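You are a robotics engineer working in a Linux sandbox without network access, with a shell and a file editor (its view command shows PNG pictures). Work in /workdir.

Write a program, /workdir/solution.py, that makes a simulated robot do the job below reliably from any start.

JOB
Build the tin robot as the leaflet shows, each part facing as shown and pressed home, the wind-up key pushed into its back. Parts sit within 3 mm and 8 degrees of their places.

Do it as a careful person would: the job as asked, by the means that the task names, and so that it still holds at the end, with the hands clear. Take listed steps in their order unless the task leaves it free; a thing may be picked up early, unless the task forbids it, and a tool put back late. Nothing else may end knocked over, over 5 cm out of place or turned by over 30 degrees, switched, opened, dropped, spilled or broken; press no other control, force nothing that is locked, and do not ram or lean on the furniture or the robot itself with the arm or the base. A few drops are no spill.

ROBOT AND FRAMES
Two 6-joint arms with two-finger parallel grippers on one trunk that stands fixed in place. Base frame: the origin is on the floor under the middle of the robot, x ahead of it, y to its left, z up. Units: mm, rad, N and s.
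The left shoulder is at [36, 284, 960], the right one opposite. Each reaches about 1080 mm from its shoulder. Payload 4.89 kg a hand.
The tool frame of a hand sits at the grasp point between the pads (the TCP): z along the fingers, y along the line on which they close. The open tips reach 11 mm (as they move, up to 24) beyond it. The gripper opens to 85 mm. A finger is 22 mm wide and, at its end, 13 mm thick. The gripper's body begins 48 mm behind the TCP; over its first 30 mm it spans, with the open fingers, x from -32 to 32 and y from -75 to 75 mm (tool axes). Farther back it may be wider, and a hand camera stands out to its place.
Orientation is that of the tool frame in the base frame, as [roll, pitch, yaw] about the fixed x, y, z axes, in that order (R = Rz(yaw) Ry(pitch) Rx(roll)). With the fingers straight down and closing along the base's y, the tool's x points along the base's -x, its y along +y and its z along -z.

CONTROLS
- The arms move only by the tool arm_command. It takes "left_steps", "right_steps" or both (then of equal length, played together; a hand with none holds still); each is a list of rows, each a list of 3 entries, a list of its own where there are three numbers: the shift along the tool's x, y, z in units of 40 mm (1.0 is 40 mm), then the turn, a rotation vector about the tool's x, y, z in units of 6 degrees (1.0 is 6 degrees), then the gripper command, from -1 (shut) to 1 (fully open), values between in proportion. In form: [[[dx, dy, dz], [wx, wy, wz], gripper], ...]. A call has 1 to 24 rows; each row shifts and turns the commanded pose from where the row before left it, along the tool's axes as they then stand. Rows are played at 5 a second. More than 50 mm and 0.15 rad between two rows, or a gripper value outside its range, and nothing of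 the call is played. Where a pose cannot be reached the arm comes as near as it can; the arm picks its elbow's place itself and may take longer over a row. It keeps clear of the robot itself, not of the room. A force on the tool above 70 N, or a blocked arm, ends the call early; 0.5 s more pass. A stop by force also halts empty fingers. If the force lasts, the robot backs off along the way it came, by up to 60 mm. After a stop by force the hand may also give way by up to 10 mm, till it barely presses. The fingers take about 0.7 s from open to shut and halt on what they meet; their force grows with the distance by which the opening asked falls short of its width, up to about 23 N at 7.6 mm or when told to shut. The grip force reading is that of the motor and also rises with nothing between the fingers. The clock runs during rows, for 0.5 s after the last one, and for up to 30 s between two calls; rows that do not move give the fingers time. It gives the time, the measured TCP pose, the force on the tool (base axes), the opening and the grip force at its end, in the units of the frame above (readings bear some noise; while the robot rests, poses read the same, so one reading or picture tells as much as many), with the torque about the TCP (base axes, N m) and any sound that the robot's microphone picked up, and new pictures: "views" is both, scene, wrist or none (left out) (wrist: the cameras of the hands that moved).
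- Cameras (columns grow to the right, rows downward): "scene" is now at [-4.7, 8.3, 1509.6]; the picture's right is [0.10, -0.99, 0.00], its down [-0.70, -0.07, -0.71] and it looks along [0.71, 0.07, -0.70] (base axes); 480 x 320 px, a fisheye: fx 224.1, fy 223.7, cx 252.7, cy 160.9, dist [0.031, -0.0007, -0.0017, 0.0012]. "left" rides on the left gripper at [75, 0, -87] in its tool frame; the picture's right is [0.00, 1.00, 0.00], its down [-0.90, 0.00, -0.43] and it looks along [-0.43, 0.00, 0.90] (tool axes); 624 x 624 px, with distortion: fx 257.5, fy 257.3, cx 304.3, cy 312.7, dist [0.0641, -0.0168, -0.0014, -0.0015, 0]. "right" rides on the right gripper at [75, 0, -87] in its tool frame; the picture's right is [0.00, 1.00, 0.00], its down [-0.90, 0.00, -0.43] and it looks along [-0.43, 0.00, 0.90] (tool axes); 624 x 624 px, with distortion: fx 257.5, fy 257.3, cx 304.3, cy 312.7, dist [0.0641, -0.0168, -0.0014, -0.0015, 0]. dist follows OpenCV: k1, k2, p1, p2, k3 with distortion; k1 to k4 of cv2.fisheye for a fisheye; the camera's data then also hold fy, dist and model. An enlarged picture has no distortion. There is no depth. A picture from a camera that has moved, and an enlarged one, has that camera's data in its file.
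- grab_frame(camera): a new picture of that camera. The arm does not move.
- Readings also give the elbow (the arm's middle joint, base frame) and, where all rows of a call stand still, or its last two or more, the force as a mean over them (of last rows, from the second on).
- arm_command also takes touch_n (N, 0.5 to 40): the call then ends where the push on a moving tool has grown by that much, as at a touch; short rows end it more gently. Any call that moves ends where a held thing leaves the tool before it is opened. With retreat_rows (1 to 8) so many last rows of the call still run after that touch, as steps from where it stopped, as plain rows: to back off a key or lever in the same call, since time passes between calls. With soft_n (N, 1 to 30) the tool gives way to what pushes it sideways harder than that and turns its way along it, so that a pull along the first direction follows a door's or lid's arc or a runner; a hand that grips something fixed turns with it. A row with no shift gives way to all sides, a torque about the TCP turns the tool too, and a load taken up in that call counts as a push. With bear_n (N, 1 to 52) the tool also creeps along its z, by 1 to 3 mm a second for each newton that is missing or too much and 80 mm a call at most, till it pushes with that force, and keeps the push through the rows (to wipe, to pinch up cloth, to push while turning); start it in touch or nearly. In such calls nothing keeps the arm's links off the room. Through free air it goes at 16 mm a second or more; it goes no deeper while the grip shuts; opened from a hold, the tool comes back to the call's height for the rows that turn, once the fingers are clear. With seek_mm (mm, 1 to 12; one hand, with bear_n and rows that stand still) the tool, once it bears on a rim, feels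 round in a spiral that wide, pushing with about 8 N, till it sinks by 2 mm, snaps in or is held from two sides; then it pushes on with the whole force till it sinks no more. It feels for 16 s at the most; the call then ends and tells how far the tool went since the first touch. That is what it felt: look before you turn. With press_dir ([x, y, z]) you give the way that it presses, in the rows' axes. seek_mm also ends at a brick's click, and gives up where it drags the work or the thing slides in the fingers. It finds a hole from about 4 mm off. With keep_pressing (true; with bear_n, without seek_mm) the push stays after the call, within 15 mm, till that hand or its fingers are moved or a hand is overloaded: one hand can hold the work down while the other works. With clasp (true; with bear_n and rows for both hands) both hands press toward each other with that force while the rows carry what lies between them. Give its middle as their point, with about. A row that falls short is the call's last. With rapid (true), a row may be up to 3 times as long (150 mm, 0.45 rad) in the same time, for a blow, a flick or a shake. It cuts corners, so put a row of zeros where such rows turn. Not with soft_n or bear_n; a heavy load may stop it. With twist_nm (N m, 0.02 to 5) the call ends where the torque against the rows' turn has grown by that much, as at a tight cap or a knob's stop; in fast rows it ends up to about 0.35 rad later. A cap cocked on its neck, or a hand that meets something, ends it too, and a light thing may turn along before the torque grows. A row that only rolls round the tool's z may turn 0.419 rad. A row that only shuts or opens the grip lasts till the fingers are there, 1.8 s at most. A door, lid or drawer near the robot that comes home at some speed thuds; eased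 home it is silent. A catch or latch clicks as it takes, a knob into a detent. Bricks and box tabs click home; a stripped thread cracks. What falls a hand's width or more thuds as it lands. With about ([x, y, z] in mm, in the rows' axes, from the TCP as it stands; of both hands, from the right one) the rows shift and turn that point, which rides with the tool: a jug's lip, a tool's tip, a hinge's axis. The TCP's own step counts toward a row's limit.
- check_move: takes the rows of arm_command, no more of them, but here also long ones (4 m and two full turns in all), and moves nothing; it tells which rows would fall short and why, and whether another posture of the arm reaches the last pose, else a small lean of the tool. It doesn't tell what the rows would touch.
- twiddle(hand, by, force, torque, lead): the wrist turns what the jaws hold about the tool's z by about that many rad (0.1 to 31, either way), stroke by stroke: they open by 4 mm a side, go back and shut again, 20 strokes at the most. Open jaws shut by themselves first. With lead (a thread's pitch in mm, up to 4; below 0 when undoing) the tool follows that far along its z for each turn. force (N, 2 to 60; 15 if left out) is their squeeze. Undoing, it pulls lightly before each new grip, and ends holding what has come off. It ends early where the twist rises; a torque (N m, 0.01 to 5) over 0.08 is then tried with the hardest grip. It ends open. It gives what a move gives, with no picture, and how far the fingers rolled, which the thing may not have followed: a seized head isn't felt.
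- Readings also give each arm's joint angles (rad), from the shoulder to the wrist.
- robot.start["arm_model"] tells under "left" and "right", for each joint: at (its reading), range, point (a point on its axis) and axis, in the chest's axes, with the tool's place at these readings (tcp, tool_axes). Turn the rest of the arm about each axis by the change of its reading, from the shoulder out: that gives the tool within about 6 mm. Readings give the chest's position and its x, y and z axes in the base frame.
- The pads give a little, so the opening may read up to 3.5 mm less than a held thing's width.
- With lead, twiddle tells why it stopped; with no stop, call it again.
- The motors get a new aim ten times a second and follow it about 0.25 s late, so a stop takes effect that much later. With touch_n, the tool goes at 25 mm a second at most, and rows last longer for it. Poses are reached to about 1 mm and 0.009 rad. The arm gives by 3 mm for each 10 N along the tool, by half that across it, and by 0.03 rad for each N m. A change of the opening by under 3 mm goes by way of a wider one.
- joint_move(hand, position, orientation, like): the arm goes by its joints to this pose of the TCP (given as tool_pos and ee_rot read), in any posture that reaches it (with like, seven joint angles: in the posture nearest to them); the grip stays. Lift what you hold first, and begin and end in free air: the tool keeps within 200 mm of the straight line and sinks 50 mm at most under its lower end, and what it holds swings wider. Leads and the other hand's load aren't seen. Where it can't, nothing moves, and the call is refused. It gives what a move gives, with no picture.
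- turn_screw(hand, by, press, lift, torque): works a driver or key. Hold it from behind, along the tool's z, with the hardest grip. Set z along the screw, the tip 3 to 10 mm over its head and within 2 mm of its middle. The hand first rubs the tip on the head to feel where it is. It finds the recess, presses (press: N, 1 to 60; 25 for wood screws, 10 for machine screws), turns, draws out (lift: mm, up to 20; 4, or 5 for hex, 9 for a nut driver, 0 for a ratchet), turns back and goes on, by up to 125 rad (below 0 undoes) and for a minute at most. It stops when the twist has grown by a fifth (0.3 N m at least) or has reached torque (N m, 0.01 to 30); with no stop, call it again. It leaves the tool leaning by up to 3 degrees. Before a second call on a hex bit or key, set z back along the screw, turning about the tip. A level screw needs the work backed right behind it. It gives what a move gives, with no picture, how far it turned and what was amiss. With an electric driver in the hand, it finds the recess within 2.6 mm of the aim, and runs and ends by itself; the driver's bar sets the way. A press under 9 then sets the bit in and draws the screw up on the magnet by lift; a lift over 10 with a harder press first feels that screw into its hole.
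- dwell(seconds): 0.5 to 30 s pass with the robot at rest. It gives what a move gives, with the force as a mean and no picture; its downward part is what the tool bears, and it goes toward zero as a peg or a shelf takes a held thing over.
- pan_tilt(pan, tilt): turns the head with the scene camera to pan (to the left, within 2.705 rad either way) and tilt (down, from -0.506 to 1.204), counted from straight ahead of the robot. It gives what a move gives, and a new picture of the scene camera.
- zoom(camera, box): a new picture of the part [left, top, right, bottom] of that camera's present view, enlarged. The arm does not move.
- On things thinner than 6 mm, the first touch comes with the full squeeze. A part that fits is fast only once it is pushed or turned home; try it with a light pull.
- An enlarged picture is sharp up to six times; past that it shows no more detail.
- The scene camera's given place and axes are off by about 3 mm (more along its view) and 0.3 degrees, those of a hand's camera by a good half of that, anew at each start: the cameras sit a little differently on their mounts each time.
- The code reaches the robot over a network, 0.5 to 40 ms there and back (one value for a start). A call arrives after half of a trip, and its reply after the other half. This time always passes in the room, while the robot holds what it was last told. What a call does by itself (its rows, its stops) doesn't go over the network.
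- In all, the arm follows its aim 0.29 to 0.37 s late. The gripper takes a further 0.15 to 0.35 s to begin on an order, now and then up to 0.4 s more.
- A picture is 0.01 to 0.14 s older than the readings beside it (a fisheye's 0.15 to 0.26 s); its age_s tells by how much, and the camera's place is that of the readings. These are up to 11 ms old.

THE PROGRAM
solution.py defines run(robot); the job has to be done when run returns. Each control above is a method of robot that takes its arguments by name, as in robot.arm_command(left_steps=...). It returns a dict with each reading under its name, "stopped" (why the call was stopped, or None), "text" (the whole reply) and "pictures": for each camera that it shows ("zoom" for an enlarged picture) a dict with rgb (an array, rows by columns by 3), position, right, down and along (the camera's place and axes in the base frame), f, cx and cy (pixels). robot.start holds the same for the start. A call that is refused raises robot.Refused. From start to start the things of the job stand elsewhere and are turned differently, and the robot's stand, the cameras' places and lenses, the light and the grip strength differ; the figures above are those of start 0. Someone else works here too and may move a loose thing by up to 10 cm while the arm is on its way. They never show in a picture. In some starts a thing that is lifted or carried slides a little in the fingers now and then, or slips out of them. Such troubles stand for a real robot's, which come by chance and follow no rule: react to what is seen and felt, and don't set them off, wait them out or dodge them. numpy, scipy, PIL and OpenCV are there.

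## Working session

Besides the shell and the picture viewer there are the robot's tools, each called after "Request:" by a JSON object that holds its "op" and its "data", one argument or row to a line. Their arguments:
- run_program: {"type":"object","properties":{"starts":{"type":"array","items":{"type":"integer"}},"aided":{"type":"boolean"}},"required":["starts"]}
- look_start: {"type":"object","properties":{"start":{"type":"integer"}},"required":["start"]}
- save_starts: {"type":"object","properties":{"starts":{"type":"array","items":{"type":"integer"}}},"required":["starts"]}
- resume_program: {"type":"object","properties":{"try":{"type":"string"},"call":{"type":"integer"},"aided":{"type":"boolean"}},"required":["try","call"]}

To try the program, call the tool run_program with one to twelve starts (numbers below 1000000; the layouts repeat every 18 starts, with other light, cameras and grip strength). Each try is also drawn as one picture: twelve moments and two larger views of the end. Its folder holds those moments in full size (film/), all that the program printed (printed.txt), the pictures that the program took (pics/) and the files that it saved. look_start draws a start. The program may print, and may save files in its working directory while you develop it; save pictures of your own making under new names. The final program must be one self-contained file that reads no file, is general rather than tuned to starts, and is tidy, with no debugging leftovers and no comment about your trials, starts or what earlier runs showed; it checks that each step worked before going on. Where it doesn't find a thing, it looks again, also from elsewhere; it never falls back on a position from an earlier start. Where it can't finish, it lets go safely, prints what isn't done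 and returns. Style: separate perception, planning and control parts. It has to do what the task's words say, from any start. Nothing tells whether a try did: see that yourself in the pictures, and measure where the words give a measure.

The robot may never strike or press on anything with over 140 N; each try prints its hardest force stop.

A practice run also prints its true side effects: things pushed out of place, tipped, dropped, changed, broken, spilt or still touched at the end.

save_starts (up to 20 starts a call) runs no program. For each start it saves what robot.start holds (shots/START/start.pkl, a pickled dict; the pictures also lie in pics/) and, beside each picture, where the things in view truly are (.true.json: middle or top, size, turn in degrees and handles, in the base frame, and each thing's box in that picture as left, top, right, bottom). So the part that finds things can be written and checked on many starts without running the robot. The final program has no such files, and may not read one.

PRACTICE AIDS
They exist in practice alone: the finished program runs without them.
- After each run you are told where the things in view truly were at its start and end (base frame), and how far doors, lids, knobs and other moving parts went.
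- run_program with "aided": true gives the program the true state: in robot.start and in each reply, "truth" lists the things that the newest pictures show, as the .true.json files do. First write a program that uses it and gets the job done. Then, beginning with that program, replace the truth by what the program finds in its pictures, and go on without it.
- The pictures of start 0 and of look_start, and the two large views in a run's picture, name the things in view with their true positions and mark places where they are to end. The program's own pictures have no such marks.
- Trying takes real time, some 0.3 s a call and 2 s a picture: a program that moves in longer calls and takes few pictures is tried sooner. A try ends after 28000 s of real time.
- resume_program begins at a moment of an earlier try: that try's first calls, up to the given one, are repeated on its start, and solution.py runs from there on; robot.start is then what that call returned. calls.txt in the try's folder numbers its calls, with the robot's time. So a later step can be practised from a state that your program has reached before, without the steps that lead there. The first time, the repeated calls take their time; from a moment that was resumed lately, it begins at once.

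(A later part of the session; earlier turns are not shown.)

View /tmp/p.png

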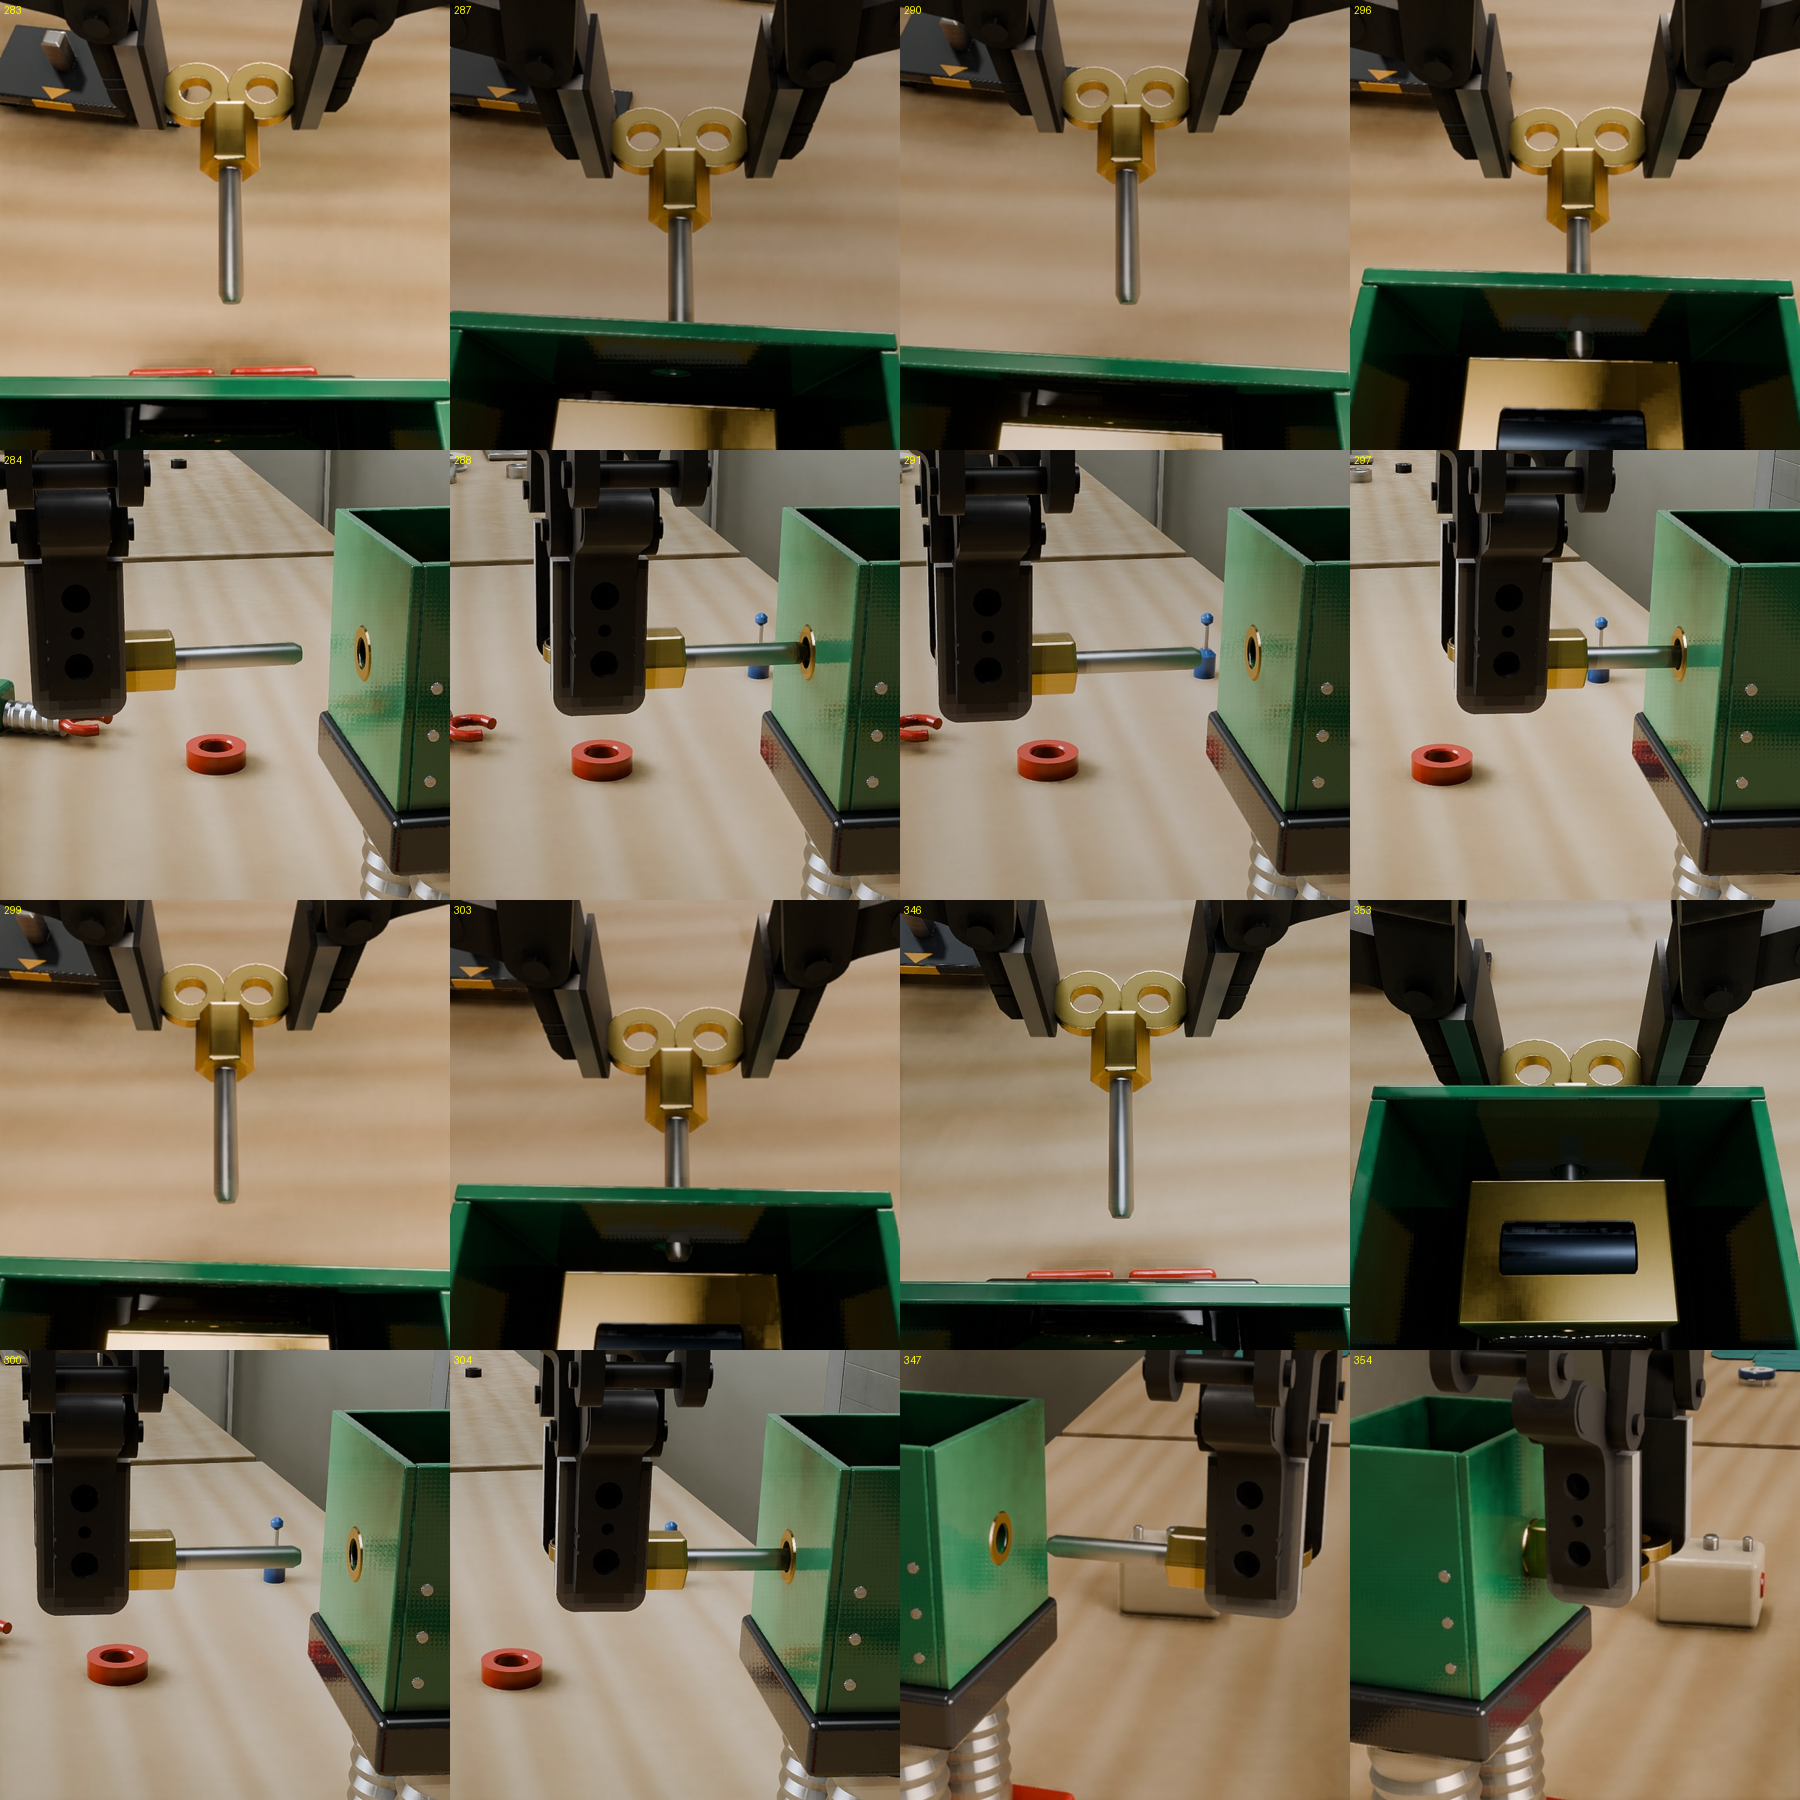

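```bash
cd /workdir && cmp solution.py dev/solution_043.py && echo same && wc -l solution.py src/*.py && ls runs | tail -20
```

```text
same
  2250 solution.py
   382 src/a_shapes.py
   222 src/b_fit.py
   303 src/c_find.py
   185 src/d_plan.py
   334 src/e_grasp.py
   163 src/f_control.py
   661 src/g_job.py
  4500 total
037_start6
037_start8
038_start23
038_start24
038_start25
038_start26
039_start25
039_start26
040_start26
041_start16
041_start26
042_start18
042_start21
042_start27
042_start33
043_start19
043_start20
043_start22
043_start28
043_start29
```

```bash
cd /workdir && cat src/e_grasp.py
```

```text
# The grip for fitting a part: its closing axis, the width there, the height of the fingertips, and its place.
Grip = collections.namedtuple('Grip', 'axis width height x y', defaults=(0.0, 0.0))
GRIPS = {
    'feet': Grip('x', 52, 60, 0, 6.2), 'lamp': Grip('x', 17.9, 2), 'leg': Grip('y', 30, 30),
    'hip': Grip('y', 57, 2.5, 0, -1.6), 'motor': Grip('y', 27.8, 22), 'chest': Grip('y', 50, 42),
    'panel': Grip('x', 40.2, 25.5, 0, -14.6), 'key': Grip('x', 38.8, 1.5, 0, 25), 'yoke': Grip('y', 10.4, 31.7),
    'arm': Grip('y', 27.8, 17), 'collar': Grip('y', 28.1, 1.5), 'head': Grip('y', 39.6, 14),
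    'beacon': Grip('y', 19.8, 2), 'aerial': Grip('y', 12, 2, 4, 0),
}

# A step: the part's seat in the frame of the feet, how deep it goes in, the most force (N) to use
# on its catch (none if it has no catch), and the side from which it comes.
Step = collections.namedtuple('Step', 'kind seat depth catch side', defaults=(0, (0, 0, 1)))
STEPS = [
    Step('feet', np.eye(4), 0),
    *(Step('lamp', shift(s * 22, -25, 15.9), 7, 18) for s in SIDES),
    *(Step('leg', shift(s * 22, 6.2, 15.9), 66) for s in SIDES),
    Step('hip', shift(0, 6.2, 70), 12, 18),
    Step('motor', shift(0, 6.2, 86.2), 8),
    Step('chest', shift(0, 6.2, 86), 8, 18),
    Step('panel', shift(0, -19.7, 98.3), 23.2),
    Step('key', shift(0, 31.7, 109), 34.5, 0, (0, 1, 0)),
    Step('yoke', shift(0, 6.2, 125.7), 22.3, 18),
    *(Step('arm', shift(s * 52.4, 6.2, 130.7), 10, 6) for s in SIDES),
    Step('collar', shift(0, 6.2, 155.7), 20.6),
    Step('head', shift(0, 6.2, 164.7), 11.6, 18),
    Step('beacon', shift(0, 6.2, 200.7), 7, 18),
    *(Step('aerial', shift(s * 18.6, 6.2, 200.7) @ turn(z=np.pi * (s < 0)), 7, 18) for s in SIDES),
]
PARTS = [step.kind for step in STEPS]
KEY = PARTS.index('key')
YAWS = np.arange(8) * np.pi / 4
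LIFT = shift(z=82)
OVER_PARTS = TABLE_BOX.at(shift(z=66))
HAND_BODY = np.vstack([block(*spans) for spans in hand_blocks(0)[:4]])

# A grasp: pose is the part's pose, turned by its symmetry, and grip the tool's pose in that frame.
Grasp = collections.namedtuple('Grasp', 'hand pose grip width opening')


@functools.lru_cache(maxsize=None)
def hand_boxes(width):
    return Boxes.of(hand_blocks(width))


def across(axis, flip, angle=0.0):
    """The tool's orientation when it closes along one of a part's axes, swung about that axis from straight above."""
    above = tool_at((0, 0, 0), flip + np.pi / 2 * (axis == 'x'))
    return turn(**{axis: angle}) @ turn(x=np.pi / 2 * (axis == 'z')) @ above


def fitting_grips(kind):
    """The grip for fitting, either way round: its cost, the tool's pose in the part's frame, and the width."""
    grip = GRIPS[kind]
    place = shift(grip.x, grip.y, grip.height + fingertip(grip.width))
    return [(0.0, place @ across(grip.axis, flip), grip.width) for flip in (0.0, np.pi)]


@functools.lru_cache(maxsize=None)
def pinches(kind, axis, angle, flip):
    """Where pads from one direction hold a part squarely: their frame, and each pinch's cost, place and width."""
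    shape, span = SHAPES[kind], 100
    frame = shift(*shape.centre) @ across(axis, flip, angle)
    cloud = apply(inv(frame), shape.cloud)
    sides = np.full((2, 2 * span, 2 * span), -99.0)
    for side, sign in zip(sides, SIDES):
        np.maximum.at(side, tuple(cloud[:, ::2].round().astype(int).T + span), sign * cloud[:, 1])
    low, high = maximum_filter(sides, (1, 27, 41))
    thickness = maximum_filter(sides, (1, 3, 3)).sum(0)
    held, well_held = (maximum_filter(thickness, pad) > low + high - 0.3 for pad in ((17, 31), (7, 25)))
    x, tip = np.mgrid[-span:span, 18 - span:18 + span]
    nearest = np.where(sides[0] > -99, tip - 18, span).min(1)
    clear = tip < np.minimum(minimum_filter1d(nearest, 45) + 38, nearest.min() + 56)[:, None]
    good = held & clear & (low + high > 9) & (low + high < 76)
    doubt = 1 - uniform_filter(held * 1.0, 7)
    cost = np.abs(x) / 10 + np.abs(tip - 8) / 20 + 1.5 * ~well_held + 8 * doubt + np.abs(high - low) / 20
    return frame, cost[good], np.stack([x, (high - low) / 2, tip], -1)[good], (low + high)[good]


def carrying_grips(kind, start, end):
    """Grips that take a part from one pose on the table and leave it at another, or within 2.5 mm above it."""
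    count = 24 if start[2, :3] @ end[2, :3] > 0.9 else 48
    for axis, k, flip in itertools.product('xz' if kind in ROUND else 'xyz', range(count), (0.0, np.pi)):
        angle = 2 * np.pi * k / count
        way = across(axis, flip, angle)
        if all((pose @ way)[2, 2] < -0.2 and abs((pose @ way)[2, 1]) < 0.18 for pose in (start, end)):
            frame, cost, tips, widths = pinches(kind, axis, angle, flip)
            for tool, least in ((start @ frame, 1.6), (end @ frame, -2.5)):
                height, tilt = apply(tool, tips)[:, 2] - TABLE_Z, np.arccos(min(-tool[2, 2], 1))
                lowest = height - 11 * abs(tool[2, 0]) - (widths / 2 + 16) * abs(tool[2, 1])
                clear = (lowest > least) & (height + 20 * np.cos(tilt) + (HAND_BODY @ tool[2, :3]).min() > 12)
                cost = cost + tilt * (1 + 2 * tilt) + np.where(clear, 0.5 * (2 - lowest).clip(0), np.inf)
            for _ in range(2):
                if np.isfinite(cost).any():
                    best = cost.argmin()
                    grip = frame @ shift(*tips[best] - (0, 0, fingertip(widths[best])))
                    if all(practicable(pose @ grip, widths[best] + 12) for pose in (start, end)):
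                        yield 1 + cost[best], grip, widths[best]
                    cost = np.where(norm(tips - tips[best], axis=1) < 14, np.inf, cost)


def rightings(thing):
    """Firm rests nearer to upright that one grip can bring a part to; else poses from which it tips that way."""
    def gains(poses):
        poses = sorted((p for p in poses if p[2, 2] > min(thing.pose[2, 2] + 0.45, 0.99)), key=lambda p: -p[2, 2])
        return [pose for pose in poses if any(carrying_grips(thing.kind, thing.pose, on_table(0, 0) @ pose))]

    angles = np.radians([135, 120, 105, 90, 75])
    tipped = [thing.pose @ turn(**{axis: angle}) for axis in 'xy' for angle in (*angles, *-angles)]
    return gains(rests(thing.kind, firm=True)) or gains(laid(thing.kind, pose) for pose in tipped)[:4]


def strain(hand, tool):
    """How awkward a pose is for the arm; None near the end of its reach or of the wrist's travel."""
    solved = solve_arm(hand, tool)
    if not solved or solved[0][2] < 0.36 or abs(solved[0][5]) > 2.85:
        return None
    return abs(solved[0][5]) + 0.5 / solved[0][2]


def access(hand, tool, opening, obstacles):
    """The clearance of an open hand that comes straight down to this pose; below zero where it cannot."""
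    boxes = hand_boxes(round(opening))
    poses = [shift(z=s * LIFT[2, 3]) @ tool for s in (0, 0.5, 1)]
    if strain(hand, poses[0]) is None or strain(hand, poses[-1]) is None or \
            Boxes.join([Boxes.of(hand_blocks(opening)[:4]).at(tool), solve_arm(hand, tool)[1]]).gap(TABLE_BOX) < 12:
        return -1.0
    return min(clearance(hand, pose, boxes, obstacles, 15.0) or -1.0 for pose in poses)


def practicable(tool, opening):
    """Whether an arm can hold the tool at this height and lean at all, given a handy spot and yaw."""
    poses = (shift(740, 300) @ turn(z=yaw) @ shift(*-tool[:2, 3]) @ tool for yaw in YAWS)
    return any(access('left', pose, opening, Boxes.of([])) > 0 for pose in poses)


def grasps(thing, grips, obstacles):
    """Ways to take a part with these grips, and their costs."""
    spins = 12 if thing.spins else 2 if thing.kind == 'motor' and thing.upright else 1
    for (cost, grip, width), hand, spin in itertools.product(grips, HANDS, range(spins)):
        pose = thing.pose @ turn(z=2 * np.pi * spin / spins)
        for play in (10, 6, 4):
            opening = min(width + 2 * play, OPEN)
            room = access(hand, pose @ grip, opening, obstacles)
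            if room > 0.4 * play:
                total = cost + strain(hand, pose @ grip) + 20 / room + (10 - play) / 2
                yield total, Grasp(hand, pose, grip, width, opening)
            if room > 0.4 * play or room <= -1 and strain(hand, pose @ grip) is None:
                break


def withdrawn(step, distance):
    """A part's pose in the frame of the feet, so far short of its seat."""
    return shift(*np.multiply(step.side, distance)) @ step.seat


def toy_at(feet, count):
    """The toy of so many parts with its feet at this pose."""
    return [Thing(step.kind, feet @ step.seat) for step in STEPS[:count]]


def pushes(step):
    """The opening, and the tool's poses in the frame of the feet, with which the fingertips rest on a seated part."""
    grip = GRIPS[step.kind]
    width = grip.width - 14 if grip.width > 20 else 0
    top = step.seat @ shift(grip.x, grip.y, SHAPES[step.kind].high[2] + fingertip(width))
    return width, [top @ across(grip.axis, flip) for flip in (0, np.pi)]


def exposed_catches(count):
    """The steps, the latest first, whose parts the fingertips can get at to press a catch home in a toy of so many.

    A catch takes only under a push on its own part; the loose panel passes one on to the chest.
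    """
    toy = toy_at(np.eye(4), count)
    for k in reversed(range(count)):
        width, tools = pushes(STEPS[k])
        others = boxes_of(toy[:k] + toy[k + 1:])
        clear = all(hand_boxes(round(width)).at(tool).gap(others) > 2 for tool in tools)
        if clear and (STEPS[k].catch or PARTS[k] == 'panel'):
            yield STEPS[k]


def bow_press(sign, height):
    """The pose, in the frame of the feet, of a shut hand that leans in from one side onto the key's nearer bow."""
    edge = STEPS[KEY].seat @ shift(-14 * sign, 34, height)
    return edge @ turn(y=-0.96 * sign) @ across('x', 0) @ shift(0, -13 * sign, -fingertip(0))


class World:
    """What the robot believes: the room, the loose parts, the toy so far, unproven finds, and grips that missed."""

    def __init__(self, room):
        self.room, self.site = room, None
        self.loose, self.toy, self.hunches, self.misses = [], [], [], []

    @property
    def things(self):
        return self.loose + self.toy

    @property
    def missing(self):
        return collections.Counter(PARTS) - collections.Counter(thing.kind for thing in self.things)

    @property
    def stand(self):
        """The pose of the toy's feet, or where they are to be."""
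        return self.toy[0].pose if self.toy else self.site

    def others(self, thing):
        return [other for other in self.things if other is not thing]

    def obstacles(self, but=None, toy=None):
        things = [thing for thing in self.loose if thing is not but] + (self.toy if toy is None else toy)
        return Boxes.join([boxes_of(things), self.room.boxes])

    def fitting_grasps(self, thing, step, toy=None):
        """Grasps, with their costs, by which a part can be taken from where it is and seated."""
        grips = fitting_grips(thing.kind) if thing.upright else ()
        for cost, grasp in grasps(thing, grips, self.obstacles(thing.origin, toy)):
            stages = (step.seat, shift(z=50 * step.side[1]) @ withdrawn(step, step.depth + 16))
            strains = [strain(grasp.hand, self.stand @ stage @ grasp.grip) for stage in stages]
            if None not in strains:
                yield cost + strains[0], grasp

    def ready(self, thing):
        """Whether a part can be fitted from where it is once its turn has come."""
        count = max(k for k, kind in enumerate(PARTS) if kind == thing.kind)
        return any(self.fitting_grasps(thing, STEPS[count], toy_at(self.stand, count)))

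    def choose_site(self):
        """The place for the toy, facing the robot, that has fewest parts in its way."""
        def cost(site):
            distances = np.array([norm((thing.middle - site[:3, 3])[:2]) - thing.shape.radius / 2
                                  for thing in self.loose if thing.kind != 'feet'])
            near_edge = max(self.room.front + 130 - site[0, 3], 0)
            return ramp(-distances, -125, -75).sum() + abs(site[1, 3]) / 70 + near_edge / 30

        self.site = min((on_table(x, y, -np.pi / 2) for x in range(660, 731, 10) for y in range(-60, 61, 15)), key=cost)

    def in_the_way(self):
        """Loose parts that lie on the site, or so near it that the growing toy would shut them in."""
        yard = Boxes.of([((-68, 68), (-62, 58), (0, 60))]).at(self.stand)
        return [thing for thing in self.loose if thing.kind != 'feet' and (
            boxes_of([thing]).gap(yard) < 0 or
            norm((thing.middle - self.stand[:3, 3])[:2]) < 170 and not self.ready(thing))]

    def free_spots(self, thing, rest):
        """For spots of open table, the handiest first: poses there from which a part can be fitted or righted."""
        def useful(placed):
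            return self.ready(placed) if placed.upright else not placed.resting or any(grasps(placed, righting, others))

        others, lying = self.obstacles(thing), Thing(thing.kind, on_table(0, 0) @ rest)
        righting = [grip for better in (() if lying.upright else rightings(lying))
                    for grip in carrying_grips(thing.kind, lying.pose, on_table(0, 0) @ better)]
        spots = np.array([(x, y, TABLE_Z) for x in range(620, 900, 30) for y in range(-480, 481, 30)], float)
        spots = spots[self.room.holds(spots, thing.shape.radius + 35) & (norm(spots - self.stand[:3, 3], axis=1) > 175)]
        cost = norm(spots - thing.middle, axis=1) + 2 * np.abs(spots[:, 0] - self.room.front - 170)
        for spot in spots[np.argsort(cost)] if righting or lying.upright or not lying.resting else ():
            placed = [Thing(thing.kind, on_table(*spot[:2], yaw) @ shift(*-lying.middle[:2]) @ rest, thing)
                      for yaw in YAWS]
            poses = [t.pose for t in placed
                     if boxes_of([t]).gap(others, 80) > (34 if lying.resting else 60) and useful(t)]
            if poses:
                yield poses

    def plan_move(self, thing, rest, spots):
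        """A grasp, and a pose in this rest among the spots to which it can bring a part; or None."""
        obstacles = self.obstacles(thing)
        grips = list(carrying_grips(thing.kind, thing.pose, on_table(0, 0) @ rest))
        grips += fitting_grips(thing.kind) if thing.upright else []
        grips = [(cost + 4 * sum(np.allclose(grip, miss, atol=0.1) for miss in self.misses), grip, width)
                 for cost, grip, width in grips]
        options = sorted(grasps(thing, grips, obstacles), key=lambda option: option[0])[:40]
        for poses in itertools.islice(spots, 25 if options else 0):
            plans = [(cost + awkward + norm(rotvec(pose @ inv(grasp.pose))) / 2, grasp, pose)
                     for pose, (cost, grasp) in itertools.product(poses, options)
                     if (awkward := strain(grasp.hand, pose @ grasp.grip)) is not None]
            for _, grasp, pose in sorted(plans, key=lambda plan: plan[0]):
                if access(grasp.hand, pose @ grasp.grip, grasp.opening, obstacles) > 6:
                    return grasp, pose
        return None

    def plan_betterment(self, thing):
        """A move that stands a part up where it can be fitted from, else one toward that, else of a neighbour."""
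        neighbours = sorted(self.loose, key=lambda other: norm(other.middle - thing.middle))
        for part in (other for other in neighbours if norm(other.middle - thing.middle) < 130):
            for rest in [np.eye(4)] if part.upright else rightings(part) + [laid(part.kind, part.pose)]:
                spots = (poses for poses in self.free_spots(part, rest)
                         if part is thing or norm((poses[0][:3, 3] - thing.middle)[:2]) > 170)
                if plan := self.plan_move(part, rest, spots):
                    return part, *plan
        return None

    def plan_nudge(self, thing):
        """A hand, and the poses between which its shut fingers push a part toward open table; or None."""
        others, skin = self.obstacles(thing), apply(thing.pose, thing.shape.skin)
        everything = Boxes.join([others, boxes_of([thing])])
        centre, random, options = apply(thing.pose, thing.shape.centre), np.random.default_rng(), []
        centre[2] = max(centre[2] - 6, TABLE_Z + 3)
        for heading in np.arange(16) * np.pi / 8 + random.random():
            lane = shift(*centre) @ turn(z=heading) @ shift(y=random.uniform(-0.25, 0.25) * thing.shape.radius)
            local, pushed = apply(inv(lane), skin), Thing(thing.kind, shift(*35 * lane[:3, 0]) @ thing.pose)
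            struck = local[(np.abs(local[:, 1]) < 9) & (local[:, 2] > 0), 0]
            if not len(struck) or not self.room.holds(pushed.middle, thing.shape.radius + 20):
                continue
            tips = apply(lane, [(local[:, 0].min() - 26, 0, 0), (struck.min() + 12, 0, 0)])
            for hand, yaw, tilt in itertools.product(HANDS, YAWS, (0, 0.35, 0.7)):
                start, end = (tool_at(tip, yaw, tilt) @ shift(z=-fingertip(0))
                              for tip in tips + (0, 0, 11 * np.sin(tilt)))
                if access(hand, start, 0, everything) > 5 and access(hand, end, 0, others) > 3:
                    cost = strain(hand, end) + 3 * tilt - boxes_of([pushed]).gap(others) / 8 + 2 * lane[0, 0]
                    options.append((cost, hand, start, end))
        return min(options, key=lambda option: option[0])[1:] if options else None

    def lanes(self, start, end, load):
        """Lists of stops that keep a load low and over open table till it is near the end, the clearest first."""
        def stop(point, height):
            return shift(*point - last, height - end[2, 3]) @ end

        first, last = start[:2, 3], end[:2, 3]
        bends = (first + last) / 2 + 45.0 * np.array(list(itertools.product(range(-5, 6), repeat=2)))
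        shares, cost = np.linspace(0, 1, 15)[:, None, None], 0
        for origin in (first, last):
            track = origin + shares * (bends - origin)
            risk = sum(1.0 * ~self.room.holds(np.insert(track, 2, TABLE_Z, axis=2), margin) for margin in (30, 60, 90))
            for thing in self.things[:len(self.loose) + 1]:
                risk += ramp(thing.shape.radius + load.shape.radius - norm(track - thing.middle[:2], axis=2), -20, 15)
            cost = cost + (1 + 6 * risk.mean(0)) * norm(bends - origin, axis=1)
        for bend, distance in itertools.product(bends[np.argsort(cost)[:30]], (110, 170, 230)):
            foot = last + (bend - last) * min(distance / (norm(bend - last) + 1), 1)
            yield [stop(bend, start[2, 3]), stop(foot, start[2, 3]), stop(foot, max(start[2, 3], end[2, 3]))]
```

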